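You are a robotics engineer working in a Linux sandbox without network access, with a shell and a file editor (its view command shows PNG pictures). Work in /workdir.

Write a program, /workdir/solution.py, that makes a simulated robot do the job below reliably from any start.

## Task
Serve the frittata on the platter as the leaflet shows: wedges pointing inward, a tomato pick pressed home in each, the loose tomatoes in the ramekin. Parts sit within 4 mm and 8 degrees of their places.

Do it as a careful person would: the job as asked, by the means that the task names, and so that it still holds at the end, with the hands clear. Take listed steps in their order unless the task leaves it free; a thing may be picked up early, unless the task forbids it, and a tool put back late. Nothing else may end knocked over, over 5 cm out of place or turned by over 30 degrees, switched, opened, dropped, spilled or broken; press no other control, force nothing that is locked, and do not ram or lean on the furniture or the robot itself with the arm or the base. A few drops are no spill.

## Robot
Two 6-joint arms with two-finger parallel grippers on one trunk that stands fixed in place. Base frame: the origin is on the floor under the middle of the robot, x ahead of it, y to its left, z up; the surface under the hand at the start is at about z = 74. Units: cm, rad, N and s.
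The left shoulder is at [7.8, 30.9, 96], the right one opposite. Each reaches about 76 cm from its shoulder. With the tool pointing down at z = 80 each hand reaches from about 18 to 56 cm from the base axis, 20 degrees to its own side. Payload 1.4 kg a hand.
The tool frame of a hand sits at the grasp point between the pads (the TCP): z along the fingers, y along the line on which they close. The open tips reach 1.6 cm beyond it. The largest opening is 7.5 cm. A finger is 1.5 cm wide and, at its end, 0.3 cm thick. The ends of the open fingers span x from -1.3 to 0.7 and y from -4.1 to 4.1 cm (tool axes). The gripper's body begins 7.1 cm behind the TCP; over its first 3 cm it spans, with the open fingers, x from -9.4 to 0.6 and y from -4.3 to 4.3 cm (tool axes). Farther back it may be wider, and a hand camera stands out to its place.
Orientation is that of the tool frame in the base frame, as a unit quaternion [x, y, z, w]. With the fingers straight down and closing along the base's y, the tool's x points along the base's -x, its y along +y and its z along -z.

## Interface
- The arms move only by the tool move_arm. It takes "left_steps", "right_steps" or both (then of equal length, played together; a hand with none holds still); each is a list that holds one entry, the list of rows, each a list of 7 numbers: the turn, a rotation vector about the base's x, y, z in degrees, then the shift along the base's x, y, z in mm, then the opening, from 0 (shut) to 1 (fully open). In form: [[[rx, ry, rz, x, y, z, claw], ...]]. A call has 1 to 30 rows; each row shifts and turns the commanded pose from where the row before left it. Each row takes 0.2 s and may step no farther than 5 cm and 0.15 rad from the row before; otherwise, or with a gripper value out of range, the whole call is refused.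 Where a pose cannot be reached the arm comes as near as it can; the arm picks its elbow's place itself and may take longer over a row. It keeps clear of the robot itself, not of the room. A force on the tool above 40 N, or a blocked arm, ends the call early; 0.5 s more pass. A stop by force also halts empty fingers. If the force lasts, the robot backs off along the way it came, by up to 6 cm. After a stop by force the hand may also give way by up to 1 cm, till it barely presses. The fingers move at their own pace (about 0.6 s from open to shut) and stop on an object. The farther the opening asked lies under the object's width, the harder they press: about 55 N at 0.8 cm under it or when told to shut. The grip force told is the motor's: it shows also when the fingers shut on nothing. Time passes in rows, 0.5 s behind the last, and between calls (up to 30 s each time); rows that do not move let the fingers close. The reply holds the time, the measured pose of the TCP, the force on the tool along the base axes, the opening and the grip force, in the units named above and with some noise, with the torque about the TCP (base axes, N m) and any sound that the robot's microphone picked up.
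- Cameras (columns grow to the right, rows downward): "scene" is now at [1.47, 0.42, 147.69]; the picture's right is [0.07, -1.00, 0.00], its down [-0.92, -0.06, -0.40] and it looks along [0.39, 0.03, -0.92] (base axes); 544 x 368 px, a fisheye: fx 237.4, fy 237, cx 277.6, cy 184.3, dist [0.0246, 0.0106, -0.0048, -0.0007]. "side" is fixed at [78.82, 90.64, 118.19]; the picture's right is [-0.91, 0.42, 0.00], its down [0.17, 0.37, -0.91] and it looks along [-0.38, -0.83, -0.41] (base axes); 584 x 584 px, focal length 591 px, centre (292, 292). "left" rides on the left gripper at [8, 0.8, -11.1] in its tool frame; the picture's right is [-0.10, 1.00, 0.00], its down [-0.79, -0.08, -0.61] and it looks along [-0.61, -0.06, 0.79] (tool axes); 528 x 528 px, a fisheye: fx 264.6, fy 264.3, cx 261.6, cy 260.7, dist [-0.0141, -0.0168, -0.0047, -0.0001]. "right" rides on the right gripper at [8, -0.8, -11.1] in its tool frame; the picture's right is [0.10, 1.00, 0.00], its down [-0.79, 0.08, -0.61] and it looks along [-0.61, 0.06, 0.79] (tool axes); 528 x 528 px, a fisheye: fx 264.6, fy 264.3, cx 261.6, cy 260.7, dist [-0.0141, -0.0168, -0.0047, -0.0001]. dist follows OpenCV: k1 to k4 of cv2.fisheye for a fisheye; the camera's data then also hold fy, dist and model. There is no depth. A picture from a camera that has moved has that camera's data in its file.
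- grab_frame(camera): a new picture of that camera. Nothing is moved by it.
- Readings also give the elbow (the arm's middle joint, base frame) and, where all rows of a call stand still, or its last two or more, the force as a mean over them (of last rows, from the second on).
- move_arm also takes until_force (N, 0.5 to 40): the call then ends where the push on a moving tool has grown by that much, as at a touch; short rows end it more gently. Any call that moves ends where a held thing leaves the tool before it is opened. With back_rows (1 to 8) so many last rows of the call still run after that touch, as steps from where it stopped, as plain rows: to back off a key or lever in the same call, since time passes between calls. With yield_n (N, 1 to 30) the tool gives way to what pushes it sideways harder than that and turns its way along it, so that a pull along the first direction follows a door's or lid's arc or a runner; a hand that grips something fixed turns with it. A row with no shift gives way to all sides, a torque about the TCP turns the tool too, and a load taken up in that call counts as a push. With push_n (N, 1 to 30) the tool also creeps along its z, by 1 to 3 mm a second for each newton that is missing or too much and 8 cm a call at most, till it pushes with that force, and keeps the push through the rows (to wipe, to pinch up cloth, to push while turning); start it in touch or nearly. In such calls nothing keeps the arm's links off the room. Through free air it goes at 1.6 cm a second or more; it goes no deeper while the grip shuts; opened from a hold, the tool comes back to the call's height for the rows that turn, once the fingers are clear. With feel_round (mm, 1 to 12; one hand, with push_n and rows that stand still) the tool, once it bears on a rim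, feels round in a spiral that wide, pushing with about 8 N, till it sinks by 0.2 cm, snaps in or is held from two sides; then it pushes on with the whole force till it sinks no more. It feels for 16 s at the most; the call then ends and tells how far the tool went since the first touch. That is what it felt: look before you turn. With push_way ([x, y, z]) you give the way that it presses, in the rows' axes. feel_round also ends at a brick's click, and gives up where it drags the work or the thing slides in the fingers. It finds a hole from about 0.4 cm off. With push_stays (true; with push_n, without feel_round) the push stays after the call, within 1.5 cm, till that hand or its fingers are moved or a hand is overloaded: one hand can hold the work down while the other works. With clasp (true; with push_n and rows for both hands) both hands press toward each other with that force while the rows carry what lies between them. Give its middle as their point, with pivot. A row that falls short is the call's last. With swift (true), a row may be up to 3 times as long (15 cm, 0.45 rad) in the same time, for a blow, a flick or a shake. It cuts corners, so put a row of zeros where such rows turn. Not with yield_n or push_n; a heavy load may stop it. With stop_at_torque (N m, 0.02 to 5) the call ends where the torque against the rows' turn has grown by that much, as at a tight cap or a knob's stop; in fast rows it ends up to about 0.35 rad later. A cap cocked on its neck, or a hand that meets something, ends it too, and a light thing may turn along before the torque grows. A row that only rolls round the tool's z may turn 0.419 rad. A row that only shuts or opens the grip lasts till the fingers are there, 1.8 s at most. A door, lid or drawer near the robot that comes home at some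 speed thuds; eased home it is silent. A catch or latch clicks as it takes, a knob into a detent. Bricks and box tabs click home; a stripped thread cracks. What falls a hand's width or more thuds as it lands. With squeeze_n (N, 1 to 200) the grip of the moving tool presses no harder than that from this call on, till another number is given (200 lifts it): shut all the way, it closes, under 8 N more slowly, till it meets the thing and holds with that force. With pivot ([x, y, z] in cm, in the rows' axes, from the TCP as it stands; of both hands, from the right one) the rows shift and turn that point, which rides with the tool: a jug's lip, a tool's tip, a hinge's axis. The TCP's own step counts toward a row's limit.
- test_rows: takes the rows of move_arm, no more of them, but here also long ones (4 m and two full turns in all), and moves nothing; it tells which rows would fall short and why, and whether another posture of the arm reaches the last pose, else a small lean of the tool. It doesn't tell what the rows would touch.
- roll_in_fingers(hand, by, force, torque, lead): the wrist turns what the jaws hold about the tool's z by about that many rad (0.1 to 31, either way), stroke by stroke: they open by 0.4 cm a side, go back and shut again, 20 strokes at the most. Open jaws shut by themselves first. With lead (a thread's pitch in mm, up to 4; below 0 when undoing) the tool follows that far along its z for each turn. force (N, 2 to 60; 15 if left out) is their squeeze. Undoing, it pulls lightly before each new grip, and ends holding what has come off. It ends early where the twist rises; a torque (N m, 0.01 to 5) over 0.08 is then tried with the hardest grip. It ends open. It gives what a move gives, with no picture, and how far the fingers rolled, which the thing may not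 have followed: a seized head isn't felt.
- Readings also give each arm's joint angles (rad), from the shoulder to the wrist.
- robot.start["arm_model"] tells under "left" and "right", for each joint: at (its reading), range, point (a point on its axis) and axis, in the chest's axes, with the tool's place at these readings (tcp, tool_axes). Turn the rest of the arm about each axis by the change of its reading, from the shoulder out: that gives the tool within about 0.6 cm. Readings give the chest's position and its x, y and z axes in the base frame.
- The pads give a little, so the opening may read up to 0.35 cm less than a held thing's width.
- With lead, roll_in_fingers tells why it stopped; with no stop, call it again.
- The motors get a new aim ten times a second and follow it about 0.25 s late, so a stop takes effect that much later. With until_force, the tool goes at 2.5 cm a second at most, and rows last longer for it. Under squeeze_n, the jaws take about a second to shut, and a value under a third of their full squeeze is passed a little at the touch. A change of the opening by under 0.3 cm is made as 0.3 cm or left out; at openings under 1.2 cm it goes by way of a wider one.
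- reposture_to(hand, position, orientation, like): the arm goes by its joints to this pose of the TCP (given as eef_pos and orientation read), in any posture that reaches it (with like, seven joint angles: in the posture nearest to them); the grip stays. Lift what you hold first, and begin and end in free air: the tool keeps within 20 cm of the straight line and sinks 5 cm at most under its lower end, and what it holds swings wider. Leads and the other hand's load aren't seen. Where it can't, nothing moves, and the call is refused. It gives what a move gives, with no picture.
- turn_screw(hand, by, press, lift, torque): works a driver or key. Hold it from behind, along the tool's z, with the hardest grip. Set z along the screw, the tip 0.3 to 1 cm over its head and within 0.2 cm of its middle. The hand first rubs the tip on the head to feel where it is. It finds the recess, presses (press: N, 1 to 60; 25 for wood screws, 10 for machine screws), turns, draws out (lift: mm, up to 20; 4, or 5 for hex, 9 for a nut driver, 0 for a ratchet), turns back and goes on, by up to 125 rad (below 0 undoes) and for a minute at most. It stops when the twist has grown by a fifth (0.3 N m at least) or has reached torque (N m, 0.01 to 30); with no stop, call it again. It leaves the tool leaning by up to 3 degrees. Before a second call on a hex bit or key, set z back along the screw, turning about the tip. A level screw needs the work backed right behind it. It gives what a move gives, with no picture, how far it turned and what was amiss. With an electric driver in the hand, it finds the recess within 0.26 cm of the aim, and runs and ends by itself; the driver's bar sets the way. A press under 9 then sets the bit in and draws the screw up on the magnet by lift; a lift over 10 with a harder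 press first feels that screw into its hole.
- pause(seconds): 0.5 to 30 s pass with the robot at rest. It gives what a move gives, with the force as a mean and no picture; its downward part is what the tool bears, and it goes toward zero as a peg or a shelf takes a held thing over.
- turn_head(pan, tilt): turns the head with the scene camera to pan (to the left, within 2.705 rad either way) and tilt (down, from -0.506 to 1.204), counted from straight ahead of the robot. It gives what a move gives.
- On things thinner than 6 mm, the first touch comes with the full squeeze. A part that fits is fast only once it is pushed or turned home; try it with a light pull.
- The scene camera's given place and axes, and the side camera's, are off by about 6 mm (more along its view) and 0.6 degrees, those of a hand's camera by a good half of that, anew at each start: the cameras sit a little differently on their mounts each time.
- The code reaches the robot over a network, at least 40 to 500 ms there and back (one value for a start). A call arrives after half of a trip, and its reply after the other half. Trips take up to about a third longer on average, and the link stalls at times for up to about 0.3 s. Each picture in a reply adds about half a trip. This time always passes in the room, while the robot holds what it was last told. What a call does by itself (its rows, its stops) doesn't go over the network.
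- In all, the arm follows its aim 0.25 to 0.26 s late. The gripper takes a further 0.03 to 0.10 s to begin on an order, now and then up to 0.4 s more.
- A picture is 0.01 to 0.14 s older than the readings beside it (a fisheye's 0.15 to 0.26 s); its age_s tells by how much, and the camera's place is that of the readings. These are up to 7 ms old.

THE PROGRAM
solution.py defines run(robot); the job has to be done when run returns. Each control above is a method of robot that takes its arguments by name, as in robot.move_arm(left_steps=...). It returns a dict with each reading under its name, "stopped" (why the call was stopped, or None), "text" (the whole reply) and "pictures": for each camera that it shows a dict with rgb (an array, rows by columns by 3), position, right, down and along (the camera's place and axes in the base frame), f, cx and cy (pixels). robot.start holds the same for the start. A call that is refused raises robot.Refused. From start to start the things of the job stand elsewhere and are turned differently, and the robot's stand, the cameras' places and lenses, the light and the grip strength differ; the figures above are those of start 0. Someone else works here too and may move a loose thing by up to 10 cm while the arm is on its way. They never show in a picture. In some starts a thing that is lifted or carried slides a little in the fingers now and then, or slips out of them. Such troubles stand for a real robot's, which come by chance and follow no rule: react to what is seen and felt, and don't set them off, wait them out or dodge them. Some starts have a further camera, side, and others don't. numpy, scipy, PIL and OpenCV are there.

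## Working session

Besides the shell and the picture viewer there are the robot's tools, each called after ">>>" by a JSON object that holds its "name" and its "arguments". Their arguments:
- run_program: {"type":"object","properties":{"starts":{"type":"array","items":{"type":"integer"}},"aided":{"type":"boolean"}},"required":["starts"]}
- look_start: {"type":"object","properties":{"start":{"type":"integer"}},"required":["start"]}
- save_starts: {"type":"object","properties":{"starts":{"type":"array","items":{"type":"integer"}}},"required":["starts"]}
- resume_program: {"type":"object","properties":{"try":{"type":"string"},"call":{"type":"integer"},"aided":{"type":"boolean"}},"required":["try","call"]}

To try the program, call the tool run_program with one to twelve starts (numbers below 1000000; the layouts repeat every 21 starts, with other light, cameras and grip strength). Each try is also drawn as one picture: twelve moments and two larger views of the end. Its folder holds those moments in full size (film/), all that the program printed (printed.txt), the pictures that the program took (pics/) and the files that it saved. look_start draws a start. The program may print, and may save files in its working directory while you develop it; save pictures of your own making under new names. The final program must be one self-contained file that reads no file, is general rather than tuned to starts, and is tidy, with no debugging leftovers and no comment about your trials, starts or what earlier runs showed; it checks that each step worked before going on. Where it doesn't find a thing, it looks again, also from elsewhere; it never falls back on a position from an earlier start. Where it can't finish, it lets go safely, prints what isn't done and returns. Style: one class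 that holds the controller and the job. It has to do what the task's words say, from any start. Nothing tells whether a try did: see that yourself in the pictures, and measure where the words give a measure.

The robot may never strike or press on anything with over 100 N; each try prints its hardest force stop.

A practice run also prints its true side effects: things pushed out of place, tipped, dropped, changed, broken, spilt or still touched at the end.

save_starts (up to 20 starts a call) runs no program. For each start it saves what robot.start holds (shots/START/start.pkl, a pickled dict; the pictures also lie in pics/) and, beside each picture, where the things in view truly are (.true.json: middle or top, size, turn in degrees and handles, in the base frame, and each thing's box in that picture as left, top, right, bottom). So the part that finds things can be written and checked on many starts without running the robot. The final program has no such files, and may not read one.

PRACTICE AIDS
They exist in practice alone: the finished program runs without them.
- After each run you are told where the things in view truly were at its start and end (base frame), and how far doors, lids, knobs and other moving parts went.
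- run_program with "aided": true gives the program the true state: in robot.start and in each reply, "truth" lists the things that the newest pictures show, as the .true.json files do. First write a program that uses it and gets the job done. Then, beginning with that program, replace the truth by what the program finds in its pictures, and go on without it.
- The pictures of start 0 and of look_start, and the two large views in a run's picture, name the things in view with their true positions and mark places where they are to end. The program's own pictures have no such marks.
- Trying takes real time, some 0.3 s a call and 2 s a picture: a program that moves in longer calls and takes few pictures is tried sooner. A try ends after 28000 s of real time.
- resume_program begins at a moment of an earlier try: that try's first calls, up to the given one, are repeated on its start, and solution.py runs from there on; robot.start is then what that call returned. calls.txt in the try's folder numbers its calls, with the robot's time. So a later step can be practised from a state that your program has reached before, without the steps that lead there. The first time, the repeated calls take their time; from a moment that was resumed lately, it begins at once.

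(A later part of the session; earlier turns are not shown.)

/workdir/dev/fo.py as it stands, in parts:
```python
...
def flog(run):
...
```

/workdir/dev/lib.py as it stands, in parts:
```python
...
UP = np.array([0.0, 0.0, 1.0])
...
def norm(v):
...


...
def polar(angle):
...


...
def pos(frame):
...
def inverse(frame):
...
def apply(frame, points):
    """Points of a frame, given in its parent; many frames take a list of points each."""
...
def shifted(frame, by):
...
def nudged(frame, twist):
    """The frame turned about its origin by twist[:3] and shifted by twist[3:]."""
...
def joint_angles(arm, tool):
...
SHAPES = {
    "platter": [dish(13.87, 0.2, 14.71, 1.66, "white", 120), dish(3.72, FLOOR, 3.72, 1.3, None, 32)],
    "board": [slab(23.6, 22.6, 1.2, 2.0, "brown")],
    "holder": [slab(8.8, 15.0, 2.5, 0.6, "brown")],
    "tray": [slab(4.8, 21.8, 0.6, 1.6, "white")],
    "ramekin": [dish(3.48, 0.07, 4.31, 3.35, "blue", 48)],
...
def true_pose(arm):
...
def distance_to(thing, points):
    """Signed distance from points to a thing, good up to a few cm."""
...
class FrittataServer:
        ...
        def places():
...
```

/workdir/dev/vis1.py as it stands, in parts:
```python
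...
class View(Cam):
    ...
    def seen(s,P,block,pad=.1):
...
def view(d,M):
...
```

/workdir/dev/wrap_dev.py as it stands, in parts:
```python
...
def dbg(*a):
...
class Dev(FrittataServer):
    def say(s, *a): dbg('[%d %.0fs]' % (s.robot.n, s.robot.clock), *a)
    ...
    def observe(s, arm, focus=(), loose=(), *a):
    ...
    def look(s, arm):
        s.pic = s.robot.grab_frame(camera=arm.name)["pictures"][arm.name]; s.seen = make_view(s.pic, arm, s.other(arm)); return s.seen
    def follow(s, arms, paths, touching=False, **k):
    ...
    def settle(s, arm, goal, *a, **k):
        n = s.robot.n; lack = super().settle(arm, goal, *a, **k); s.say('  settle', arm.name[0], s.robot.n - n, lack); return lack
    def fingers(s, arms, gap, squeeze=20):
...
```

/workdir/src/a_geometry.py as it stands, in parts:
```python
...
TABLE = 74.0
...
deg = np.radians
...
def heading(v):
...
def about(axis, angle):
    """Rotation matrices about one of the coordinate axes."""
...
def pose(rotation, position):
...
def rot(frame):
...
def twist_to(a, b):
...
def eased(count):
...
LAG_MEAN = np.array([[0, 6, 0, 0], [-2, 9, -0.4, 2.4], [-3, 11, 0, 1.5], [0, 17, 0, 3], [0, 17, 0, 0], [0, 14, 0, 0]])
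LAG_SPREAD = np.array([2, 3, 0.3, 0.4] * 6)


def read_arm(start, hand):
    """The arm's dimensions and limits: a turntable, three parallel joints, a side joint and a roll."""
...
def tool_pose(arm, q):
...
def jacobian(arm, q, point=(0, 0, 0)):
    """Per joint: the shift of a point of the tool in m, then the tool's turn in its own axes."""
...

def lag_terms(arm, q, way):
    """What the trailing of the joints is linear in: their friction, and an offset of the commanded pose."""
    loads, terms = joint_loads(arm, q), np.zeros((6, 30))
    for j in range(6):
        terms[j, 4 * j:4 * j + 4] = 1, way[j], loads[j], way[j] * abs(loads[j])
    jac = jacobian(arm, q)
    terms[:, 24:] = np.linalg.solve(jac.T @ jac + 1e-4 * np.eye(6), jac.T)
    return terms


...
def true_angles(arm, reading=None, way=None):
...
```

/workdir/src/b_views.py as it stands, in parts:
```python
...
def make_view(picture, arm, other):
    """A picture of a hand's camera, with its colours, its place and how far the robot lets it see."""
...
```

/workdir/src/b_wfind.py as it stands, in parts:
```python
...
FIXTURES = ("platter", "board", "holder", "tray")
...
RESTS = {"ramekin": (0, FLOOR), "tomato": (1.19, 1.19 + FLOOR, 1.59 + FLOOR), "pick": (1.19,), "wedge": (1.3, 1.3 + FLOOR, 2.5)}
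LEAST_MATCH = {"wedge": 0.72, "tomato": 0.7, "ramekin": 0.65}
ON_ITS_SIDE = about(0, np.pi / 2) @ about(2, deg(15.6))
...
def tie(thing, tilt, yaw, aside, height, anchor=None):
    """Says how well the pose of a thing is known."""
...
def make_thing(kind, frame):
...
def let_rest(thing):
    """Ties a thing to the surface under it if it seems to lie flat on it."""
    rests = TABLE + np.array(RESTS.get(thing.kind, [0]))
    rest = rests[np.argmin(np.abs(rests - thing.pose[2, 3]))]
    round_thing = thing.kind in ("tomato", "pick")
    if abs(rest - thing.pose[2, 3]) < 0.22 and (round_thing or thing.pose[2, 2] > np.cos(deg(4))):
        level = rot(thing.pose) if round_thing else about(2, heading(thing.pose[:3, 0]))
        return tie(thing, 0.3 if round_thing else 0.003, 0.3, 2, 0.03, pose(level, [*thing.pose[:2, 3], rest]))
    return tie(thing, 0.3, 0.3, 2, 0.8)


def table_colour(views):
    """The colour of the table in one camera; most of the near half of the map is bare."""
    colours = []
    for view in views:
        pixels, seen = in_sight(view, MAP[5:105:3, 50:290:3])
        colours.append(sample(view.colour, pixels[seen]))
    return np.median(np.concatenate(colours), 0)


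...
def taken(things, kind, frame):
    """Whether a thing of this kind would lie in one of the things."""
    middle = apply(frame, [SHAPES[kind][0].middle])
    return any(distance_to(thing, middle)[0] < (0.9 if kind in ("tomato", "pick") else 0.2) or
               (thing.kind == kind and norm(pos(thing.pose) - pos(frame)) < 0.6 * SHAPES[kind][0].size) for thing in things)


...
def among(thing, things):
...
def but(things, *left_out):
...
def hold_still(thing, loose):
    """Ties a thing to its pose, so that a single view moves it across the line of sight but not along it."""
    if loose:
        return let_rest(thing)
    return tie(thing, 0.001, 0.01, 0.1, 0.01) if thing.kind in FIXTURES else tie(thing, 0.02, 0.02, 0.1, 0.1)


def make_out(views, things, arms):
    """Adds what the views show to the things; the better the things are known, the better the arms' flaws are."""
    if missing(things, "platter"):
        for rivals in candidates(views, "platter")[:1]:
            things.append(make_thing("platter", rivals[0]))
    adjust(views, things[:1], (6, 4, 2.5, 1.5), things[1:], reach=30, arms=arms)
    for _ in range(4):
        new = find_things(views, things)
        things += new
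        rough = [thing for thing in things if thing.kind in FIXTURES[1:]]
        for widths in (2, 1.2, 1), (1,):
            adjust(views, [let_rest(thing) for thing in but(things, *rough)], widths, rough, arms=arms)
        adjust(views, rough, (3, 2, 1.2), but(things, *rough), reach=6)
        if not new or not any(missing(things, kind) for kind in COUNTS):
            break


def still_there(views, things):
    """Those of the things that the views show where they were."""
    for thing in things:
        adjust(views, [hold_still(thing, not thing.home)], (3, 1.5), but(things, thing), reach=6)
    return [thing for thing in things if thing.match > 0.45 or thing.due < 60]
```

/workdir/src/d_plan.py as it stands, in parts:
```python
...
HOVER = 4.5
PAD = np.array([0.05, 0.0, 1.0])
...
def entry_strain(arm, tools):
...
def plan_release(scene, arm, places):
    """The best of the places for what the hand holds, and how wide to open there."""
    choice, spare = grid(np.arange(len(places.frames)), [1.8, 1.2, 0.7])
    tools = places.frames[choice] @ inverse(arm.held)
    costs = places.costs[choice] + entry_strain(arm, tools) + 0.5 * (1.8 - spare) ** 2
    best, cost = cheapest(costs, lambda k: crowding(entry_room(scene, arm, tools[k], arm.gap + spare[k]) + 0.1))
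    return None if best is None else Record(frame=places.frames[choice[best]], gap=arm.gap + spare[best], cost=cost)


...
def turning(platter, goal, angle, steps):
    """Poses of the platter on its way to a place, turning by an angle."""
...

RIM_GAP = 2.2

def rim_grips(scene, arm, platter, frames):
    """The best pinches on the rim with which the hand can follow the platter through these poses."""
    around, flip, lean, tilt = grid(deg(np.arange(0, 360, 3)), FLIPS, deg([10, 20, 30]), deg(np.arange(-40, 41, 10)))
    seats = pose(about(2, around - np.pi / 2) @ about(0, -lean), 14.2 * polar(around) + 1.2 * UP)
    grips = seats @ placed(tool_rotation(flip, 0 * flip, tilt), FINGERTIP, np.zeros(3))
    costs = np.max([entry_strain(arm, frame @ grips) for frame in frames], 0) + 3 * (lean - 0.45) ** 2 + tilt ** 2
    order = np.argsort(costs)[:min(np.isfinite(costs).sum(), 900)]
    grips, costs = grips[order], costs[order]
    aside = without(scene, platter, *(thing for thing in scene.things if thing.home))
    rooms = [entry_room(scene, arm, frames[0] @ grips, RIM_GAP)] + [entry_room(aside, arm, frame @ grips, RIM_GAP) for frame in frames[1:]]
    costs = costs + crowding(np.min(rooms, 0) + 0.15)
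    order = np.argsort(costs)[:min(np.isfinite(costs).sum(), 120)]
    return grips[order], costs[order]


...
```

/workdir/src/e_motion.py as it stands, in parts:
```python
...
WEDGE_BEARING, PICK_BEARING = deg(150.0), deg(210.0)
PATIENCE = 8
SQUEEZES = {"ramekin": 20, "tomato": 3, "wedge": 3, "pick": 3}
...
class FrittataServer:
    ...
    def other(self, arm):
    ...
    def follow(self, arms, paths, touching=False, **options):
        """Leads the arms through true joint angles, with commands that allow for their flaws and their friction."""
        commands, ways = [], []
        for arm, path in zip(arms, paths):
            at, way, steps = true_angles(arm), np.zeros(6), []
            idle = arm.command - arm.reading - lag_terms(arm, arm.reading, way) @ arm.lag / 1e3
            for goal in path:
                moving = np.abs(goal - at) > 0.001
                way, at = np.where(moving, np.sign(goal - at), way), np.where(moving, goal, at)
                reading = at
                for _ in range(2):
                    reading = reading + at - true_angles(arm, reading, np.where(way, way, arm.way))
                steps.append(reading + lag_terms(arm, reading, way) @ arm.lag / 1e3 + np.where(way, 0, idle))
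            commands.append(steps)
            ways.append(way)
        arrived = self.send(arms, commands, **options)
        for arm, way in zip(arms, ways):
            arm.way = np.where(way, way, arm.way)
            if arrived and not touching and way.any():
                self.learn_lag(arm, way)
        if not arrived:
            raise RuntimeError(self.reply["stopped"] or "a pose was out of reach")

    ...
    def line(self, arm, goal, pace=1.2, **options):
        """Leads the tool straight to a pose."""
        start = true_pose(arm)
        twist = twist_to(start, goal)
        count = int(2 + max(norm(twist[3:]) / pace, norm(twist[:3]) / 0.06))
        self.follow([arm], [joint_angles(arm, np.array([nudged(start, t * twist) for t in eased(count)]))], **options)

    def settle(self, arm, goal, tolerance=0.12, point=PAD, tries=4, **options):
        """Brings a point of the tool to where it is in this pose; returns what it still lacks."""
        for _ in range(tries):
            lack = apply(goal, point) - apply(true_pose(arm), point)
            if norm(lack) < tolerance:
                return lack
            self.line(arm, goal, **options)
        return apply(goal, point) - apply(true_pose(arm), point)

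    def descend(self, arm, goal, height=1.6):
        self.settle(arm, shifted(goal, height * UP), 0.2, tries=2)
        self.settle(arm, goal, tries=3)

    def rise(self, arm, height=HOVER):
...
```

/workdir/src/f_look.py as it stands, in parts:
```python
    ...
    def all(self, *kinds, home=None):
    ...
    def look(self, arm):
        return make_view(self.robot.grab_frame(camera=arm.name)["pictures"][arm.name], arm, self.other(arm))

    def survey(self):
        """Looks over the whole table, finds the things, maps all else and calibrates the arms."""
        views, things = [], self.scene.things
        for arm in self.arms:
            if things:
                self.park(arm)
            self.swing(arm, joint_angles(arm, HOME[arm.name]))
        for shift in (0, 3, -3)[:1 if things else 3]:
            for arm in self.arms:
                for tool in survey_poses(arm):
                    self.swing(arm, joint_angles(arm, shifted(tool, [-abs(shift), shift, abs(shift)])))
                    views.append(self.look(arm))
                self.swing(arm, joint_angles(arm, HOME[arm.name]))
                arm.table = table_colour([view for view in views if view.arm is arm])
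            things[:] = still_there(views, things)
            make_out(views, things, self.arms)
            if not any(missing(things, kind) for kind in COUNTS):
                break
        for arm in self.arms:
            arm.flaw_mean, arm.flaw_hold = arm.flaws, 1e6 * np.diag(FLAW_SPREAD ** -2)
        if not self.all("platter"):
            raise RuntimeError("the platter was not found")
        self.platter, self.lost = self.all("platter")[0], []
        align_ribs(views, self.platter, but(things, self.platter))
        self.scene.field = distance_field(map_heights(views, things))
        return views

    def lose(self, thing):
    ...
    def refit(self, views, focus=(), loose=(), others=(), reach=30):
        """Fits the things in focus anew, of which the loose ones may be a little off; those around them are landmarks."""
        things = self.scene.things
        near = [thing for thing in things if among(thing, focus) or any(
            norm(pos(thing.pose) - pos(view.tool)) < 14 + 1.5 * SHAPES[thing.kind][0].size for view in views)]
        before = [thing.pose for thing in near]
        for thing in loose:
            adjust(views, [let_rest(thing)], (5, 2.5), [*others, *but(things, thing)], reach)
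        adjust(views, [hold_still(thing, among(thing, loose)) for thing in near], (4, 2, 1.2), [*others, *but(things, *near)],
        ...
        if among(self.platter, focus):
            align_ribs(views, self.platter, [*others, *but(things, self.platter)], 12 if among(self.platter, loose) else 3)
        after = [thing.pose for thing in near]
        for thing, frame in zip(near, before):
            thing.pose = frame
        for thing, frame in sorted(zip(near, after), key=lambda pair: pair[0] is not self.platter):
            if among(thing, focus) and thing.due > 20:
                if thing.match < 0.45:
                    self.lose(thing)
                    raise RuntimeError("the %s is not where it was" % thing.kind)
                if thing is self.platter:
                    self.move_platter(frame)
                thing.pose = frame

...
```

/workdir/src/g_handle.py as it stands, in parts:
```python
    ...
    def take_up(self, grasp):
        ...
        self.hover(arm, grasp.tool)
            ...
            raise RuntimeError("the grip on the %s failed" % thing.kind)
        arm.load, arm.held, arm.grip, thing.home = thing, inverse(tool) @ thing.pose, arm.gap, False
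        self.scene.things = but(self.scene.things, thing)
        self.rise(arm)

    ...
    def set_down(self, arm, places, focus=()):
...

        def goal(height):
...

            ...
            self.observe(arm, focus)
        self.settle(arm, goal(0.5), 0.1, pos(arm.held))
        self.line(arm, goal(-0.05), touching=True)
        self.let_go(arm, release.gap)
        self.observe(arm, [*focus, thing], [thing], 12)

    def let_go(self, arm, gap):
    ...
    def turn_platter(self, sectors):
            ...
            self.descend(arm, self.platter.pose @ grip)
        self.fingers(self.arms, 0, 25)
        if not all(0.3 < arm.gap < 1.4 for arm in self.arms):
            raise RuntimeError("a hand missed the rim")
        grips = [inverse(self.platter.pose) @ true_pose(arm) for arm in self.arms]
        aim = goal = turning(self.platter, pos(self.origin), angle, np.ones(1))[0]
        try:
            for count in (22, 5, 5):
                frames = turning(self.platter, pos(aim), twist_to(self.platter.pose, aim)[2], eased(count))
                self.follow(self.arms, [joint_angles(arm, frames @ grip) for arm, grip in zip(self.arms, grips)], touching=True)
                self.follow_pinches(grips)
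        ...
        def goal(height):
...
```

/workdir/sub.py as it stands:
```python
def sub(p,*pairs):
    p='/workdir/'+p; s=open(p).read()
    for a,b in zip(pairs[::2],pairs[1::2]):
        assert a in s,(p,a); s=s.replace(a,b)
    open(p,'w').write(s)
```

```bash
cd /workdir && python - <<'E'
from sub import sub
sub('src/b_wfind.py','"tomato": 0.7, "ramekin": 0.65}','"tomato": 0.7, "ramekin": 0.6}',
'''    return any(distance_to(thing, middle)[0] < (0.9 if kind in ("tomato", "pick") else 0.2) or
               (thing.kind == kind and norm(pos(thing.pose) - pos(frame)) < 0.6 * SHAPES[kind][0].size) for thing in things)
''','''    size, round_thing = SHAPES[kind][0].size, kind in ("tomato", "pick")
    return any(distance_to(thing, middle)[0] < (0.9 if round_thing else 0.2)
               or (thing.kind == kind and norm(pos(thing.pose) - pos(frame)) < 0.6 * size)
               for thing in things if round_thing or thing.kind not in ("tomato", "pick"))
''',
'''            things.append(make_thing("platter", rivals[0]))''','''            things.insert(0, make_thing("platter", rivals[0]))''',
'''def still_there(views, things):''','''def vanished(thing):
    """Whether the last fit of a known thing had it in sight and did not find it."""
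    return thing.due > 20 and thing.match < 0.6 * LEAST_MATCH.get(thing.kind, 0.6)


def still_there(views, things):''',
'''if thing.match > 0.45 or thing.due < 60]''','''if not vanished(thing)]''')
sub('src/d_plan.py','''    costs = places.costs[choice] + entry_strain(arm, tools) + 0.5 * (1.8 - spare) ** 2
''','''    costs = places.costs[choice] + entry_strain(arm, tools) + 0.5 * (1.8 - spare) ** 2
    costs += 0.7 * np.abs(joint_angles(arm, shifted(tools, HOVER * UP)) - arm.reading).max(1)
''','14.2 * polar(around) + 1.2 * UP','14.12 * polar(around) + 1.03 * UP','RIM_GAP = 2.2','RIM_GAP = 2.0')
sub('src/e_motion.py','np.abs(goal - at) > 0.001','np.abs(goal - at) > 0.002',
'count = int(2 + max(norm(twist[3:]) / pace, norm(twist[:3]) / 0.06))','count = int(max(6, 2 + norm(twist[3:]) / pace, 2 + norm(twist[:3]) / 0.06))',
'''        """Brings a point of the tool to where it is in this pose; returns what it still lacks."""
        for _ in range(tries):
            lack = apply(goal, point) - apply(true_pose(arm), point)
            if norm(lack) < tolerance:
                return lack
            self.line(arm, goal, **options)
        return apply(goal, point) - apply(true_pose(arm), point)
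''','''        """Brings a point of the tool to where it is in this pose, with less heed to its height."""
        for _ in range(tries):
            if norm((apply(goal, point) - apply(true_pose(arm), point)) * [1, 1, 0.6]) < tolerance:
                return
            self.line(arm, goal, **options)
''','tolerance=0.12, point=PAD, tries=4','tolerance=0.12, point=PAD, tries=3',
'self.settle(arm, goal, tries=3)','self.settle(arm, goal)')
sub('src/f_look.py','''        for thing, frame in sorted(zip(near, after), key=lambda pair: pair[0] is not self.platter):
            if among(thing, focus) and thing.due > 20:
                if thing.match < 0.45:
                    self.lose(thing)
                    raise RuntimeError("the %s is not where it was" % thing.kind)
                if thing is self.platter:
''','''        for thing in filter(vanished, focus):
            if reach < 30 or not among(thing, loose):
                return self.refit(views, focus, [*but(loose, thing), thing], others)
            self.lose(thing)
            raise RuntimeError("the %s is not where it was" % thing.kind)
        for thing, frame in sorted(zip(near, after), key=lambda pair: pair[0] is not self.platter):
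            if among(thing, focus) and thing.due > 20:
                if thing is self.platter:
''')
sub('src/g_handle.py','''        arm.load, arm.held, arm.grip, thing.home = thing, inverse(tool) @ thing.pose, arm.gap, False
''','''        self.observe(arm, [thing], [thing], 12)
        arm.load, arm.held, arm.grip, thing.home = thing, inverse(true_pose(arm)) @ thing.pose, arm.gap, False
''',
'''        self.settle(arm, goal(0.5), 0.1, pos(arm.held))
        self.line(arm, goal(-0.05), touching=True)
''','''        self.settle(arm, goal(0.6), 0.15, pos(arm.held), 2)
        self.settle(arm, goal(-0.05), 0.13, pos(arm.held), touching=True)
''',
'''        self.fingers(self.arms, 0, 25)
        if not all(0.3 < arm.gap < 1.4 for arm in self.arms):''','''        self.fingers(self.arms, 0, 30)
        if not all(0.15 < arm.gap < 1.4 for arm in self.arms):''',
'''        aim = goal = turning(self.platter, pos(self.origin), angle, np.ones(1))[0]
        try:
            for count in (22, 5, 5):
''','''        goal = turning(self.platter, pos(self.origin), angle, np.ones(1))[0]
        aim = nudged(goal, np.r_[0.06 * angle * UP, 0, 0, 0])
        try:
            for count in (22, 6, 6):
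''',
'''            for arm in self.arms:
                self.rise(arm)
        self.observe(self.left, [self.platter], [self.platter])
''','''            for arm in self.arms:
                self.rise(arm)
            self.observe(self.left, [self.platter], [self.platter])
''')
sub('dev/wrap_dev.py',"n = s.robot.n; lack = super().settle(arm, goal, *a, **k); s.say('  settle', arm.name[0], s.robot.n - n, lack); return lack",
"n = s.robot.n; super().settle(arm, goal, *a, **k); p = a[1] if len(a) > 1 else PAD; s.say('  settle', arm.name[0], s.robot.n - n, apply(goal, p) - apply(true_pose(arm), p))")
E
cat > lg.sh <<'E'
#!/bin/bash
# lg.sh RUN [from call] [to call] [width]
f=$(ls -d /workdir/runs/$1*/dbg.txt | tail -1)
sed 's/slack \[[^]]*\]//; s/  */ /g; s/\[ /[/g; s/ \]/]/g' $f | awk -v a=${2:-0} -v b=${3:-99999} '{ if (match($0,/^\[[0-9]+/)) n=substr($0,2,RLENGTH-1)+0; if (n>=a && n<=b) print }' | cut -c1-${4:-330}
E
chmod +x lg.sh; ./rs.sh 015 48 200 4
```

```text
{"resume":"/workdir/runs/015_start0/ck/0048.pkl","steps":200,"fails":4,"script":""}
1987 solution.py
```

>>> {"name": "resume_program", "arguments": {"try": "015_start0", "call": 48, "aided": true}}

```text
start 0: the program ran to its end; ended at 467 s after 148 calls; force stops 0; side effects: none; picture: runs/018_start0/film.png
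truly, at the start (base frame, cm): serving platter middle [56.5, 1.0, 74.8], turned -90.0 degrees; salad ramekin middle [66.4, -20.9, 75.7], turned -93.0 degrees; salad tomato middle [32.6, 2.7, 75.2], turned 36.0 degrees; salad tomato middle [58.1, -42.7, 75.2], turned -22.0 degrees; salad tomato middle [44.0, -23.8, 75.8], turned 71.0 degrees; salad tomato middle [34.3, -22.5, 75.2], turned -154.0 degrees; frittata wedge middle [59.6, 46.8, 75.3], turned -39.0 degrees; frittata wedge middle [36.0, 16.8, 75.3], turned 3.0 degrees; frittata wedge middle [47.2, 22.0, 76.5], turned 0.0 degrees; frittata wedge middle [44.1, 40.5, 76.5], turned 3.0 degrees; frittata wedge middle [60.4, 30.0, 76.5], turned 180.0 degrees; frittata wedge middle [50.1, 31.3, 76.5], turned 103.0 degrees; tomato pick middle [36.0, -4.1, 75.2], turned 122.0 degrees; tomato pick middle [74.5, -30.0, 75.2], turned -27.0 degrees; tomato pick middle [31.9, -41.7, 75.2], turned -117.0 degrees; tomato pick middle [45.3, -43.2, 75.2], turned 87.0 degrees
truly, at the end (base frame, cm): serving platter middle [56.5, 1.0, 74.8], turned -90.0 degrees; salad ramekin middle [56.6, 0.9, 76.5], turned -53.0 degrees; salad tomato middle [56.3, 2.6, 76.4], turned -9.0 degrees; salad tomato middle [54.8, -0.3, 76.4], turned 79.0 degrees; salad tomato middle [58.6, 2.0, 76.4], turned 68.0 degrees; salad tomato middle [57.1, 0.1, 76.4], turned -51.0 degrees; frittata wedge middle [59.6, 46.8, 75.3], turned -39.0 degrees; frittata wedge middle [36.0, 16.8, 75.3], turned 3.0 degrees; frittata wedge middle [46.9, 22.1, 76.5], turned 0.0 degrees; frittata wedge middle [44.1, 40.5, 76.5], turned 3.0 degrees; frittata wedge middle [55.8, 20.2, 76.5], turned 174.0 degrees; frittata wedge middle [50.1, 31.3, 76.5], turned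 103.0 degrees; tomato pick middle [36.0, -4.1, 75.2], turned 122.0 degrees; tomato pick middle [74.5, -30.0, 75.2], turned -27.0 degrees; tomato pick middle [31.9, -41.7, 75.2], turned -117.0 degrees; tomato pick middle [45.3, -43.2, 75.2], turned 87.0 degrees
trying again: the ramekin has shifted
trying again: the grip on the tomato failed
trying again: the tomato has shifted
trying again: the tomato has shifted
trying again: stopped in row 9 (left hand): the held thing left the tool; the commanded pose is now the measured one
calls 196 {'ramekin': 1, 'tomato': 4, 'wedge': 0, 'pick': 0} real 320
```

```bash
cd /workdir && ./lg.sh 018 0 9999 300 | grep -v "release\|SET_DOWN"
```

```text
[48 0s] STEP 0 {'ramekin': 0, 'tomato': 0, 'wedge': 0, 'pick': 0} real 0
[48 0s] TAKE right ramekin [66.41 -21.42 73.95] gap 2.6 cost 0.0 ybt [60. -15. 23.] at [-3.79 -0.38 2.19]
[50 125s] obs r | ramekin [66.22 -21.72 73.99] -55.2 d[-0.13 -0.05 -19.37 -0.18 -0.3 0.04] m0.86/81 true [66.4, -20.9, 75.7] -93.0/0
[50 125s] PRINT trying again: the ramekin has shifted
[50 125s] STEP 1 {'ramekin': 0, 'tomato': 0, 'wedge': 0, 'pick': 0} real 4
[50 125s] RECOVER
[50 125s] TAKE right ramekin [66.22 -21.72 73.99] gap 2.6 cost 1.5 ybt [90. -15. 15.] at [-2.17 -3.12 2.2]
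[52 130s] obs r | ramekin [66.63 -21.67 74.] -61.0 d[-0.05 -0. -5.73 0.41 0.05 0.01] m0.82/79 true [66.4, -20.9, 75.7] -93.0/0
[54 135s] settle r 2 [0.33 0.06 0.07]
[57 143s] settle r 3 [0.45 -0.08 0.57]
[59 147s] fingers 0.0 [(0.45, 22.4)]
[60 147s] obs r | ramekin [65.94 -21.31 74.] -61.4 d[0.01 -0.04 -0.46 -0.69 0.36 -0.] m0.80/59 true [66.0, -20.6, 75.8] -91.0/2
[63 154s] obs r | platter [56.46 0.5 73.99] 0.2 d[0.01 0.01 0.12 -0.11 -0.05 -0.] m1.00/70 true [56.5, 1.0, 74.8] -90.0/0 | HELD [0.58 -3.26 3.33] d[-0.07 2.1 0.79 -0.07 -0.07 0.01] m0.93/59 b17 true [56.2, 1.2, 80.5] -59.0/1
[65 157s] obs r | platter [56.44 0.51 73.99] 0.2 d[0.02 0. -0.02 -0.01 0.01 -0.] m0.99/74 true [56.5, 1.0, 74.8] -90.0/0 | HELD [0.68 -3.26 3.35] d[2.65 -0.57 0.7 0.1 -0. 0.02] m0.67/61 b16 true [56.4, 0.6, 77.5] -58.0/2
[67 163s] settle r 2 [0.05 0.17 0.09]
[68 166s] settle r 1 [-0.04 0.05 -0.12]
[69 167s] fingers 2.2 [(2.24, 0.0)]
[71 169s] obs r | platter [56.52 0.56 73.98] 0.5 d[0.02 -0. 0.3 0.07 0.06 -0.] m1.00/81 true [56.5, 1.0, 74.8] -90.0/0 | ramekin [56.52 0.56 74.81] -38.9 d[-0.03 -0.01 -9.33 0.03 0.11 -0.04] m0.68/72 true [56.4, 1.0, 76.5] -57.0/0
[71 169s] STEP 2 {'ramekin': 0, 'tomato': 0, 'wedge': 0, 'pick': 0} real 42
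[71 169s] TAKE right tomato [32.54 2.32 75.24] gap 3.9 cost 0.0 ybt [140. 0. 15.] at [0. 0. -0.]
[73 174s] obs r | tomato [32.43 2.46 75.19] -53.4 d[0.04 0.03 -0.01 -0.11 0.14 -0.05] m1.00/36 true [32.6, 2.7, 75.2] 36.0/0
[75 180s] settle r 2 [0.08 0.08 0.24]
[78 187s] settle r 3 [0.02 -0.06 -0.08]
[80 190s] fingers 0.0 [(2.21, 6.9)]
[81 190s] obs r | tomato [32.22 2.32 75.19] -47.1 d[4.21 -3.02 4.29 -0.21 -0.14 -0.] m1.00/21 true [32.4, 2.6, 75.2] 36.0/4
[84 198s] obs r | ramekin [56.55 0.54 74.73] -39.0 d[-0.18 -1.17 -0.03 0.03 -0.02 -0.08] m0.71/65 true [56.4, 1.0, 76.5] -57.0/0 | HELD [-0.04 -0.09 1.05] d[-0.01 0.01 -0.01 -0.07 -0.13 0.06] m0.90/21 b-7 true [56.7, 2.5, 81.9] -14.0/30
[86 202s] obs r | ramekin [56.52 0.52 74.68] -38.9 d[-0.26 0.12 0.04 -0.03 -0.02 -0.05] m0.60/47 true [56.4, 1.0, 76.5] -57.0/0 | HELD [-0.06 -0.13 1.09] d[-0. 0. -0. -0.02 -0.04 0.04] m0.90/21 b-7 true [56.7, 2.5, 79.6] -14.0/30
[88 208s] settle r 2 [-0.1 -0.02 -0.19]
[91 215s] settle r 3 [-0.18 -0.2 -0.33]
[92 216s] fingers 3.4 [(3.39, 0.1)]
[94 219s] obs r | ramekin [56.57 0.51 74.69] -38.9 d[0.01 -0.23 0.02 0.05 -0.01 0.02] m0.67/63 true [56.4, 1.0, 76.5] -57.0/0 | tomato [56.52 1.6 76.82] -83.7 d[-0.7 -0.64 -1.93 -0.2 -0.89 -1.07] m1.00/36 true [56.4, 2.6, 76.4] -14.0/30
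[94 219s] STEP 3 {'ramekin': 1, 'tomato': 0, 'wedge': 0, 'pick': 0} real 86
[94 219s] TAKE right tomato [44.05 -24.33 75.88] gap 3.9 cost 0.3 ybt [-50. 0. 0.] at [-0. 0. -0.]
[97 230s] obs r | tomato [43.92 -24.29 75.99] 26.5 d[-0.14 0.9 -11.64 -0.13 0.04 0.11] m1.00/36 true [44.0, -23.8, 75.8] 71.0/31
[98 234s] settle r 1 [-0.13 -0.02 -0.19]
[100 238s] settle r 2 [0.08 0.03 0.03]
[102 243s] fingers 0.0 [(2.16, 5.8)]
[103 243s] obs r | tomato [43.76 -24.34 75.99] 34.2 d[1.66 10.16 3.42 -0.16 -0.05 -0.] m1.00/24 true [43.9, -23.9, 75.8] 71.0/33
[106 252s] obs r | ramekin [56.55 0.49 74.65] -39.0 d[-0.71 0.4 -0.08 -0.02 -0.02 -0.04] m0.83/60 true [56.4, 1.0, 76.5] -57.0/0 | HELD [0.21 -0.16 1.12] d[-0.01 -0.01 -0.01 0.02 -0.06 0.15] m0.95/22 b18 true [58.5, 0.6, 81.8] 86.0/77
[108 256s] obs r | ramekin [56.57 0.52 74.66] -38.9 d[0.43 -0.28 0.04 0.02 0.03 0.01] m0.78/49 true [56.4, 1.0, 76.5] -57.0/0 | HELD [0.2 -0.13 1.19] d[0.01 0. 0. -0.01 0.03 0.07] m0.86/22 b18 true [58.5, 0.6, 79.2] 85.0/77
[110 261s] settle r 2 [0.02 -0.09 -0.07]
[112 266s] settle r 2 [0.1 -0.04 0.05]
[113 268s] fingers 3.4 [(3.36, 0.2)]
[115 270s] obs r | ramekin [56.57 0.5 74.65] -39.0 d[-0.46 0.47 -0.08 -0. -0.03 -0.01] m0.80/60 true [56.4, 1.0, 76.5] -57.0/0 | tomato [58.3 0.06 76.39] 49.5 d[7.38 -1.48 -3.46 0.16 -0.03 -1.05] m1.00/26 true [58.2, 0.5, 76.4] 85.0/76
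[115 270s] STEP 4 {'ramekin': 1, 'tomato': 1, 'wedge': 0, 'pick': 0} real 130
[115 270s] TAKE right tomato [34.24 -22.97 75.22] gap 3.9 cost 0.0 ybt [-30. 0. 15.] at [0. 0. -0.]
[117 275s] obs r | tomato [34.25 -22.99 75.19] 40.9 d[0.61 -2.8 2.31 0.01 -0.02 -0.03] m1.00/36 true [34.3, -22.5, 75.2] -154.0/0
[118 278s] settle r 1 [-0.05 -0.04 0.08]
[119 281s] settle r 1 [0.02 -0.04 -0.07]
[121 284s] fingers 0.0 [(2.3, 2.4)]
[122 284s] obs r | tomato [34.25 -23.05 75.19] 36.8 d[3.7 -3.57 -4.25 0. -0.06 -0.] m1.00/21 true [34.2, -22.6, 75.2] -154.0/3
[125 296s] obs r | ramekin [56.61 0.44 74.66] -39.1 d[-0.37 -0.02 -0.08 0.04 -0.06 0.01] m0.64/44 true [56.4, 1.0, 76.5] -57.0/0 | HELD [0.04 -0.11 0.95] d[-0. 0.01 -0. 0.07 -0.03 -0.] m1.00/23 b20 true [55.9, -0.9, 82.1] -72.0/15
[127 300s] obs r | ramekin [56.66 0.44 74.66] -39.0 d[0.3 -0.32 0.05 0.05 0. 0.] m0.72/43 true [56.4, 1.0, 76.5] -57.0/0 | HELD [0.04 -0.11 0.99] d[0. -0. 0. -0. -0.01 0.04] m0.87/23 b20 true [56.1, -0.7, 79.3] -72.0/15
[129 306s] settle r 2 [0.02 0.03 0.06]
[130 308s] settle r 1 [-0.03 0.05 0.05]
[131 310s] fingers 3.0 [(3.0, 0.0)]
[133 312s] obs r | ramekin [56.67 0.42 74.66] -39.0 d[-0.26 -0.04 -0.03 0.01 -0.02 0.] m0.70/56 true [56.4, 1.0, 76.5] -57.0/0 | tomato [56. -1.34 77.44] 115.6 d[0.05 0.04 0.05 -0.19 -0.04 0.] m0.47/36 true [56.0, -0.8, 76.4] -72.0/15
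[133 312s] STEP 5 {'ramekin': 1, 'tomato': 2, 'wedge': 0, 'pick': 0} real 171
[133 312s] TAKE right tomato [56. -1.34 77.44] gap 3.1 cost 3.6 ybt [60. -8. 30.] at [-0.07 -0.04 0.18]
[135 317s] obs r | tomato [56. -1.34 77.44] 115.6 d[0. 0. 0. 0. 0. 0.] m0.95/19 true [56.0, -0.8, 76.4] -72.0/15
[136 320s] settle r 1 [-0.05 0.07 -0.11]
[137 323s] settle r 1 [-0.04 0.03 0.02]
[139 327s] fingers 0.0 [(0.0, 6.2)]
[139 327s] PRINT trying again: the grip on the tomato failed
[139 327s] STEP 6 {'ramekin': 1, 'tomato': 2, 'wedge': 0, 'pick': 0} real 184
[139 327s] RECOVER
[140 329s] TAKE right tomato [56. -1.34 77.44] gap 3.1 cost 5.1 ybt [60. -8. 30.] at [-0.07 -0.04 0.18]
[142 334s] obs r | tomato [56.36 1.67 76.88] 112.8 d[3.06 -10.65 1.13 0.36 3.01 -0.57] m0.83/36 true [56.5, 2.7, 76.4] -13.0/32
[142 334s] PRINT trying again: the tomato has shifted
[142 334s] STEP 7 {'ramekin': 1, 'tomato': 2, 'wedge': 0, 'pick': 0} real 192
[142 334s] RECOVER
[142 334s] TAKE right tomato [58.21 -43.39 75.18] gap 3.9 cost 0.1 ybt [-80. 0. 34.] at [-0. 0. -0.]
[145 344s] obs r | tomato [58.14 -43.44 75.19] 13.7 d[-0.57 -5. -8.81 -0.08 -0.05 0.01] m1.00/36 true [58.1, -42.7, 75.2] -22.0/0
[146 347s] settle r 1 [-0. -0.09 -0.02]
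[147 350s] settle r 1 [0.07 -0.04 0.11]
[149 353s] fingers 0.0 [(2.32, 1.6)]
[150 353s] obs r | tomato [58.05 -43.58 75.19] 17.4 d[12.87 2.28 0.11 -0.09 -0.14 -0.] m1.00/24 true [58.0, -42.8, 75.2] -22.0/0
[154 366s] obs r | ramekin [56.7 0.41 74.66] -39.1 d[-0.28 -0.02 -0.07 0.03 -0.01 0.] m0.71/56 true [56.5, 1.1, 76.5] -56.0/0 | HELD [-0.03 -0.09 0.92] d[0. 0. 0. 0.03 -0.07 0.] m1.00/23 b41 true [56.4, -0.8, 83.2] 107.0/19
[156 371s] obs r | ramekin [56.73 0.45 74.66] -39.0 d[0.08 -0.2 0.08 0.03 0.04 -0.01] m0.72/43 true [56.5, 1.1, 76.5] -56.0/0 | HELD [-0. -0.12 0.95] d[0. -0. 0. 0.03 -0.03 0.03] m1.00/22 b41 true [55.9, -1.0, 79.3] 107.0/19
[157 375s] settle r 1 [0.02 -0.02 -0.04]
[160 382s] settle r 3 [-0.11 0.04 -0.25]
[161 384s] fingers 3.0 [(3.02, 0.0)]
[163 386s] obs r | ramekin [56.78 0.42 74.66] -39.0 d[-0.04 0.11 0. 0.06 -0.03 0.] m0.69/54 true [56.6, 1.1, 76.5] -55.0/0 | tomato [55.79 -1.6 77.88] 151.3 d[0.13 -0.13 -0.03 -0.58 -0.28 0.14] m0.83/36 true [55.5, -1.3, 77.6] 115.0/27
[163 386s] STEP 8 {'ramekin': 1, 'tomato': 3, 'wedge': 0, 'pick': 0} real 244
[163 386s] TAKE right tomato [55.79 -1.6 77.88] gap 3.1 cost 3.4 ybt [60. -8. 23.] at [0. -0. 0.]
[165 391s] obs r | tomato [55.93 -1.63 77.87] 155.2 d[1.61 -8.71 7.15 0.15 -0.03 -0.01] m0.61/36 true [55.5, -1.3, 77.6] 115.0/27
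[166 394s] settle r 1 [0.03 0.05 0.2]
[169 402s] settle r 3 [-0.16 -0.08 -0.03]
[171 405s] fingers 0.0 [(2.16, 5.9)]
[172 405s] obs r | tomato [56.53 -0.22 77.07] 155.1 d[0.04 -0.14 -0.02 0.6 1.41 -0.8] m0.68/22 true [57.1, 0.1, 76.4] -51.0/45
[175 415s] obs r | ramekin [56.8 0.4 74.65] -39.0 d[0.58 0.79 0.05 0.01 -0.02 -0.01] m0.79/52 true [56.6, 0.9, 76.5] -53.0/0 | HELD [-0.54 0.16 2.55] d[0. 0. 0.01 0.47 -0.13 0.29] m0.50/22 b35 true [54.6, -1.4, 81.4] 57.0/35
[177 420s] obs r | ramekin [56.81 0.35 74.67] -39.0 d[-0.13 0.14 -0.05 0.01 -0.05 0.02] m0.73/51 true [56.6, 0.9, 76.5] -53.0/0 | HELD [-0.39 0.05 2.55] d[0. 0.01 0. 0.16 -0.11 -0.] m0.77/22 b36 true [54.9, -1.9, 82.9] 81.0/40
[179 424s] obs r | ramekin [56.85 0.32 74.68] -39.1 d[-0.15 -0.21 -0.06 0.04 -0.03 0.01] m0.78/41 true [56.6, 0.9, 76.5] -53.0/0 | HELD [-0.33 -0.01 2.48] d[0. -0. 0. 0.06 -0.06 -0.07] m1.00/21 b35 true [55.1, -1.4, 80.4] 80.0/40
[180 428s] settle r 1 [0.02 -0.04 -0.13]
[181 430s] settle r 1 [0.04 -0.04 -0.07]
[182 431s] fingers 4.0 [(3.95, 0.1)]
[184 434s] obs r | ramekin [56.85 0.3 74.65] -39.2 d[-0.2 -0.03 -0.08 0.01 -0.02 -0.03] m0.78/54 true [56.6, 0.9, 76.5] -53.0/0 | tomato [56.59 -0.62 77.93] 122.9 d[0.29 1.04 0.99 0.26 0.68 -0.14] m0.58/36 true [57.1, 0.1, 76.4] -51.0/45
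[184 434s] STEP 9 {'ramekin': 1, 'tomato': 3, 'wedge': 0, 'pick': 0} real 292
[184 434s] TAKE right tomato [56.59 -0.62 77.93] gap 3.9 cost 3.5 ybt [60. 0. 34.] at [0. -0. -0.]
[186 439s] obs r | tomato [56.08 1.19 77.15] 114.3 d[7.31 -17.27 8.55 -0.51 1.81 -0.78] m0.67/36 true [56.3, 2.6, 76.4] -9.0/30
[186 439s] PRINT trying again: the tomato has shifted
[186 439s] STEP 10 {'ramekin': 1, 'tomato': 3, 'wedge': 0, 'pick': 0} real 296
[186 439s] RECOVER
[186 439s] TAKE left wedge [60.61 29.67 76.44] gap 6.3 cost 0.4 ybt [-0. -0. 22.] at [1.4 -0. 0.3]
[188 444s] obs l | wedge [60.58 29.72 76.51] 179.6 d[0.01 -0.09 -0.28 -0.03 0.05 0.07] m0.93/104 true [60.4, 30.0, 76.5] 180.0/0
[189 447s] settle l 1 [0.06 0.12 -0.17]
[190 450s] settle l 1 [0. -0.01 0.01]
[192 454s] fingers 0.0 [(3.98, 7.3)]
[193 454s] obs l | wedge [60.67 29.68 76.49] -180.0 d[0.01 0.01 0.46 0.09 -0.04 -0.02] m0.96/95 true [60.4, 30.0, 76.5] -180.0/0
[194 458s] PARK
 TEXT 196 stopped in row 9 (left hand): the held thing left the tool; the commanded pose is now the measured one
[196 467s] PRINT trying again: stopped in row 9 (left hand): the held thing left the tool; the commanded pose is now the measured one
```

```bash
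cd /workdir && cat dev/fo.py; cd dev; python fo.py 018 51 58; python fo.py 018 86 91; python fo.py 018 157 160
```

```text
from off import *
def flog(run):
    out=[]
    with open(glob.glob(f'/workdir/runs/{run}*/follow.pkl')[-1],'rb') as f:
        while True:
            try: out.append(pickle.load(f))
            except EOFError: return out
if __name__=='__main__':
    a,b=int(sys.argv[2]),int(sys.argv[3]); I=lambda x:' '.join('%4d'%v for v in np.round(x*1e3))
    for d in flog(sys.argv[1]):
        if a<=d['n']<=b: print(d['n'],d['hand'][0],'%2d'%d['rows'],'want',I(d['goal']-d['t0']),'|dq',I(d['q1']-d['q0']),'|lag0',I(d['c0']-d['q0']),'|lag1',I(d['c1']-d['q1']),'|miss',I(d['goal']-d['t1']))
52 r  6 want    3   53   13  -56   -3   -6 |dq    9   56    6  -65  -11  -16 |lag0   -5   26  -16   16   18   10 |lag1    6   25   26  -23  -15  -12 |miss    1   -3    5    4    5    3
53 r  6 want    1   -3    5    4    5    3 |dq    0  -20   33    1    9   10 |lag0    6   25   26  -23  -15  -12 |lag1    6  -37   -5   21   19   14 |miss    1   13  -28    8   -1    0
54 r  6 want    1   33   -2  -37   -1    0 |dq    2   28    0  -44    3    1 |lag0    6  -37   -5   21   19   14 |lag1    3   43   -6  -15   16   13 |miss   -2    8   -2    2   -5   -1
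55 r  6 want   -2    8   -2    2   -5   -1 |dq    0    7   -8   -5  -10    2 |lag0    3   43   -6  -15   16   13 |lag1    3   39  -31  -10  -16   11 |miss   -2    1    7    7    2   -3
56 r  6 want   -2    1    7    7    2   -3 |dq    1    8   10   19    3  -12 |lag0    3   39  -31  -10  -16   11 |lag1    2   31    1   15   23  -11 |miss   -3   -7   -4   -7    2    2
86 r  6 want    3   14   22  -28   -3   -4 |dq    8   11   21  -28   -7   -2 |lag0   -5   26   28  -32   17  -15 |lag1    6   27   24  -32  -15  -14 |miss    1    3    1    0    1   -1
87 r  6 want    1    3    1    0    1   -1 |dq    1    0    2   -3   -1   -4 |lag0    6   27   24  -32  -15  -14 |lag1    4   28   23  -28  -14   -9 |miss    0    3   -1    3    3    3
88 r  6 want    0   14    5  -13    3    3 |dq    1    7    7  -14    2   15 |lag0    4   28   23  -28  -14   -9 |lag1    4   32   21  -29   25    9 |miss   -1    7   -2    1    3   -6
89 r  6 want   -1    7   -2    1    3   -6 |dq   -1    2   -2   -3    8  -12 |lag0    4   32   21  -29   25    9 |lag1    4   30  -12  -26   17  -13 |miss    0    4    0    4   -5    0
90 r  6 want    0    4    0    4   -5    0 |dq    0    2   -2    2   -2    1 |lag0    4   30  -12  -26   17  -13 |lag1    5   29  -10   16  -21  -14 |miss    0    2    3    6   -6   -1
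157 r  6 want    0    5   20  -28   -2   -3 |dq   -1   -2   17  -24    1    0 |lag0    2   26   -6  -36   17  -14 |lag1    3   34   26  -36   15  -15 |miss    1    6    2   -5   -3   -3
158 r  6 want    1    6    2   -5   -3   -3 |dq    0    2   -2   -1  -11    0 |lag0    3   34   26  -36   15  -15 |lag1    3   32   29  -35  -14  -14 |miss    1    4    4   -4    5   -3
159 r  6 want    1    4    4   -4    5   -3 |dq    0   -1    7   -6    4   -1 |lag0    3   32   29  -35  -14  -14 |lag1    3   33   22  -28   22  -13 |miss    0    5   -3    2    4   -2
```

```bash
cd /workdir/dev; cat > fo2.py <<'E'
from fo import *
D=[d for r in sys.argv[1:] for d in flog(r) if d['rows']>=5 and 'loads' in d]
W=np.array([d['goal']-d['t0'] for d in D])*1e3; M=np.array([d['goal']-d['t1'] for d in D])*1e3; w0=np.array([d['w0'] for d in D]); small=np.abs(W).max(1)<20
for name,sel in (('small',small),('mid',~small&(np.abs(W).max(1)<200)),('big',np.abs(W).max(1)>=200)):
  print(name,sel.sum())
  for tag,f in (('idle',lambda j:abs(W[:,j])<=2),('same',lambda j:(abs(W[:,j])>2)&(np.sign(W[:,j])==w0[:,j])),('rev ',lambda j:(abs(W[:,j])>2)&(np.sign(W[:,j])!=w0[:,j]))):
    out=[]
    for j in range(6):
        m=sel&f(j); e=M[m,j]*np.sign(W[m,j]) if tag!='idle' else (M-W)[m,j]
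        out.append('%5.1f+-%4.1f(%3d)'%(e.mean(),e.std(),m.sum()) if m.sum() else ' '*16)
    print(' ',tag,*out)
E
python fo2.py 018
```

```text
small 24
  idle  -0.1+- 0.6( 22)  -4.3+- 3.8(  2)  -2.8+- 3.6(  7)   5.1+- 2.3(  7)   0.6+- 2.0(  7)  -0.6+- 2.4( 11)
  same   1.2+- 0.2(  2)   3.3+- 2.4( 16)  -3.0+-10.7( 10)  -1.4+- 4.3(  9)   2.8+- 5.0(  4)  -0.1+- 2.1(  5)
  rev                    -1.7+- 6.5(  6)  -2.8+- 5.7(  7)   1.6+- 9.1(  8)   0.4+- 3.0( 13)   0.4+- 3.3(  8)
mid 42
  idle   0.3+- 1.4( 31)                   -0.4+- 0.0(  1)                   -0.8+- 2.1( 31)  -0.0+- 2.5( 24)
  same   0.6+- 0.6(  6)  -0.4+- 6.3( 20)  -4.5+-23.5( 19)  -1.2+- 9.3( 25)   1.3+- 4.5(  5)   1.6+- 1.6(  6)
  rev    1.0+- 1.8(  5)   1.9+-10.7( 22)   1.8+-12.6( 22)   2.3+- 8.1( 17)  -2.4+- 1.7(  6)   0.8+- 2.9( 12)
big 19
  idle                                                                      12.6+- 0.0(  1)   4.5+- 0.0(  1)
  same  -1.4+- 1.5(  4)   5.4+-20.1(  9)  -1.2+-14.2(  9)   3.4+- 6.5(  7)   0.4+- 3.4( 11)  -0.8+- 3.1( 10)
  rev    5.8+-21.5( 15)   1.5+- 6.3( 10)   8.7+-27.5( 10)   5.6+-12.3( 12)   0.4+- 1.3(  7)   0.5+- 1.1(  8)
```

```bash
cd /workdir && python - <<'E'
from sub import sub
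sub('src/b_wfind.py','''    round_thing = thing.kind in ("tomato", "pick")
    if abs(rest - thing.pose[2, 3]) < 0.22 and (round_thing or thing.pose[2, 2] > np.cos(deg(4))):
        level = rot(thing.pose) if round_thing else about(2, heading(thing.pose[:3, 0]))
        return tie(thing, 0.3 if round_thing else 0.003, 0.3, 2, 0.03, pose(level, [*thing.pose[:2, 3], rest]))
    return tie(thing, 0.3, 0.3, 2, 0.8)
''','''    rolls = thing.kind in ("tomato", "pick")
    tilt, yaw = {"tomato": (0.001, 0.001), "ramekin": (0.05, 0.001)}.get(thing.kind, (0.3, 0.3))
    if abs(rest - thing.pose[2, 3]) < 0.22 and (rolls or thing.pose[2, 2] > np.cos(deg(4))):
        level = rot(thing.pose) if rolls else about(2, heading(thing.pose[:3, 0]))
        return tie(thing, tilt if rolls else 0.003, yaw, 2, 0.03, pose(level, [*thing.pose[:2, 3], rest]))
    return tie(thing, tilt, yaw, 2, 0.8)
''',
'''    return tie(thing, 0.001, 0.01, 0.1, 0.01) if thing.kind in FIXTURES else tie(thing, 0.02, 0.02, 0.1, 0.1)
''','''    if thing.kind in FIXTURES:
        return tie(thing, 0.001, 0.01, 0.1, 0.01, let_rest(thing).anchor)
    return tie(thing, 0.02, 0.02, 0.1, 0.1)
''',
'''def vanished(thing):
    """Whether the last fit of a known thing had it in sight and did not find it."""
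    return thing.due > 20 and thing.match < 0.6 * LEAST_MATCH.get(thing.kind, 0.6)
''','''def vanished(thing, things):
    """Whether the last fit of a known thing had it in sight and did not find it, or found one of the others."""
    if thing.kind not in FIXTURES and taken(but(things, thing), thing.kind, thing.pose):
        return True
    return thing.due > 16 and thing.match < 0.6 * LEAST_MATCH.get(thing.kind, 0.6)
''','if not vanished(thing)]','if not vanished(thing, things)]')
sub('src/f_look.py','''        return make_view(self.robot.grab_frame(camera=arm.name)["pictures"][arm.name], arm, self.other(arm))
''','''        view = make_view(self.robot.grab_frame(camera=arm.name)["pictures"][arm.name], arm, self.other(arm))
        arm.reading = view.reading
        return view
''','''        after = [thing.pose for thing in near]
''','''        after, gone = [thing.pose for thing in near], [thing for thing in focus if vanished(thing, things)]
''','for thing in filter(vanished, focus):','for thing in gone:',
'''            if among(thing, focus) and thing.due > 20:
''','''            if among(thing, [*loose, self.platter]) and among(thing, focus) and thing.due > 16:
''')
sub('dev/wrap_dev.py',"s.seen = make_view(s.pic, arm, s.other(arm)); return s.seen","s.seen = make_view(s.pic, arm, s.other(arm)); arm.reading = s.seen.reading; return s.seen")
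sub('src/a_geometry.py','''def lag_terms(arm, q, way):''','''def trim(arm, q, goal, point):
    """A small step toward a pose, judged at a point of the tool, by only those joints that are worth their jitter."""
    tool, weights = tool_pose(arm, q), np.array([1, 1, 0.5, 3, 3, 3])
    lack = weights * np.r_[apply(goal, point) - apply(tool, point), twist_to(tool, goal)[:3] @ rot(tool)]
    levers = (weights * [100, 100, 100, 1, 1, 1])[:, None] * jacobian(arm, q, point)
    choices = np.array(list(itertools.product((0, 1), repeat=6)))
    steps = np.linalg.pinv(levers * choices[:, None]) @ lack
    return steps[np.argmin(norm(lack - steps @ levers.T) ** 2 + choices @ (norm(levers.T) * JITTER) ** 2 + norm(steps) ** 2)]


def lag_terms(arm, q, way):''','''LAG_SPREAD = np.array([2, 3, 0.3, 0.4] * 6)
''','''LAG_SPREAD = np.array([2, 3, 0.3, 0.4] * 6)
# By how much a joint misses a small step, as it sticks and slips.
JITTER = np.array([1.2, 4, 5, 4, 3, 3]) / 1e3
''')
sub('src/e_motion.py','''        for _ in range(tries):
            if norm((apply(goal, point) - apply(true_pose(arm), point)) * [1, 1, 0.6]) < tolerance:
                return
            self.line(arm, goal, **options)
''','''        for _ in range(tries):
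            q = true_angles(arm)
            lack = norm((apply(goal, point) - apply(tool_pose(arm, q), point)) * [1, 1, 0.5])
            step = trim(arm, q, goal, point)
            if lack < tolerance or not step.any():
                return
            if lack > 0.6:
                self.line(arm, goal, **options)
            else:
                self.follow([arm], [q + np.outer(eased(6), step)], **options)
''','tolerance=0.12, point=PAD, tries=3','tolerance=0.12, point=PAD, tries=4','PATIENCE = 8','PATIENCE = 14')
sub('src/g_handle.py','''        self.settle(arm, goal(-0.05), 0.13, pos(arm.held), touching=True)
        self.let_go(arm, release.gap)
''','''        self.line(arm, goal(-0.1), touching=True)
        self.settle(arm, goal(-0.1), 0.15, pos(arm.held), 3, touching=True)
        self.let_go(arm, release.gap)
        thing.pose = shifted(thing.pose, -fall(thing) * UP)
''')
sub('src/b_wfind.py','''def table_colour(views):''','''def fall(thing):
    """How far a tomato falls when it is let go; all else is set down."""
    rests = TABLE + np.array(RESTS["tomato"])
    return thing.pose[2, 3] - rests[rests < thing.pose[2, 3] + 0.3].max(initial=rests[0]) if thing.kind == "tomato" else 0


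def table_colour(views):''')
E
./rs.sh 015 48 200 5
```

```text
{"resume":"/workdir/runs/015_start0/ck/0048.pkl","steps":200,"fails":5,"script":""}
2020 solution.py
```

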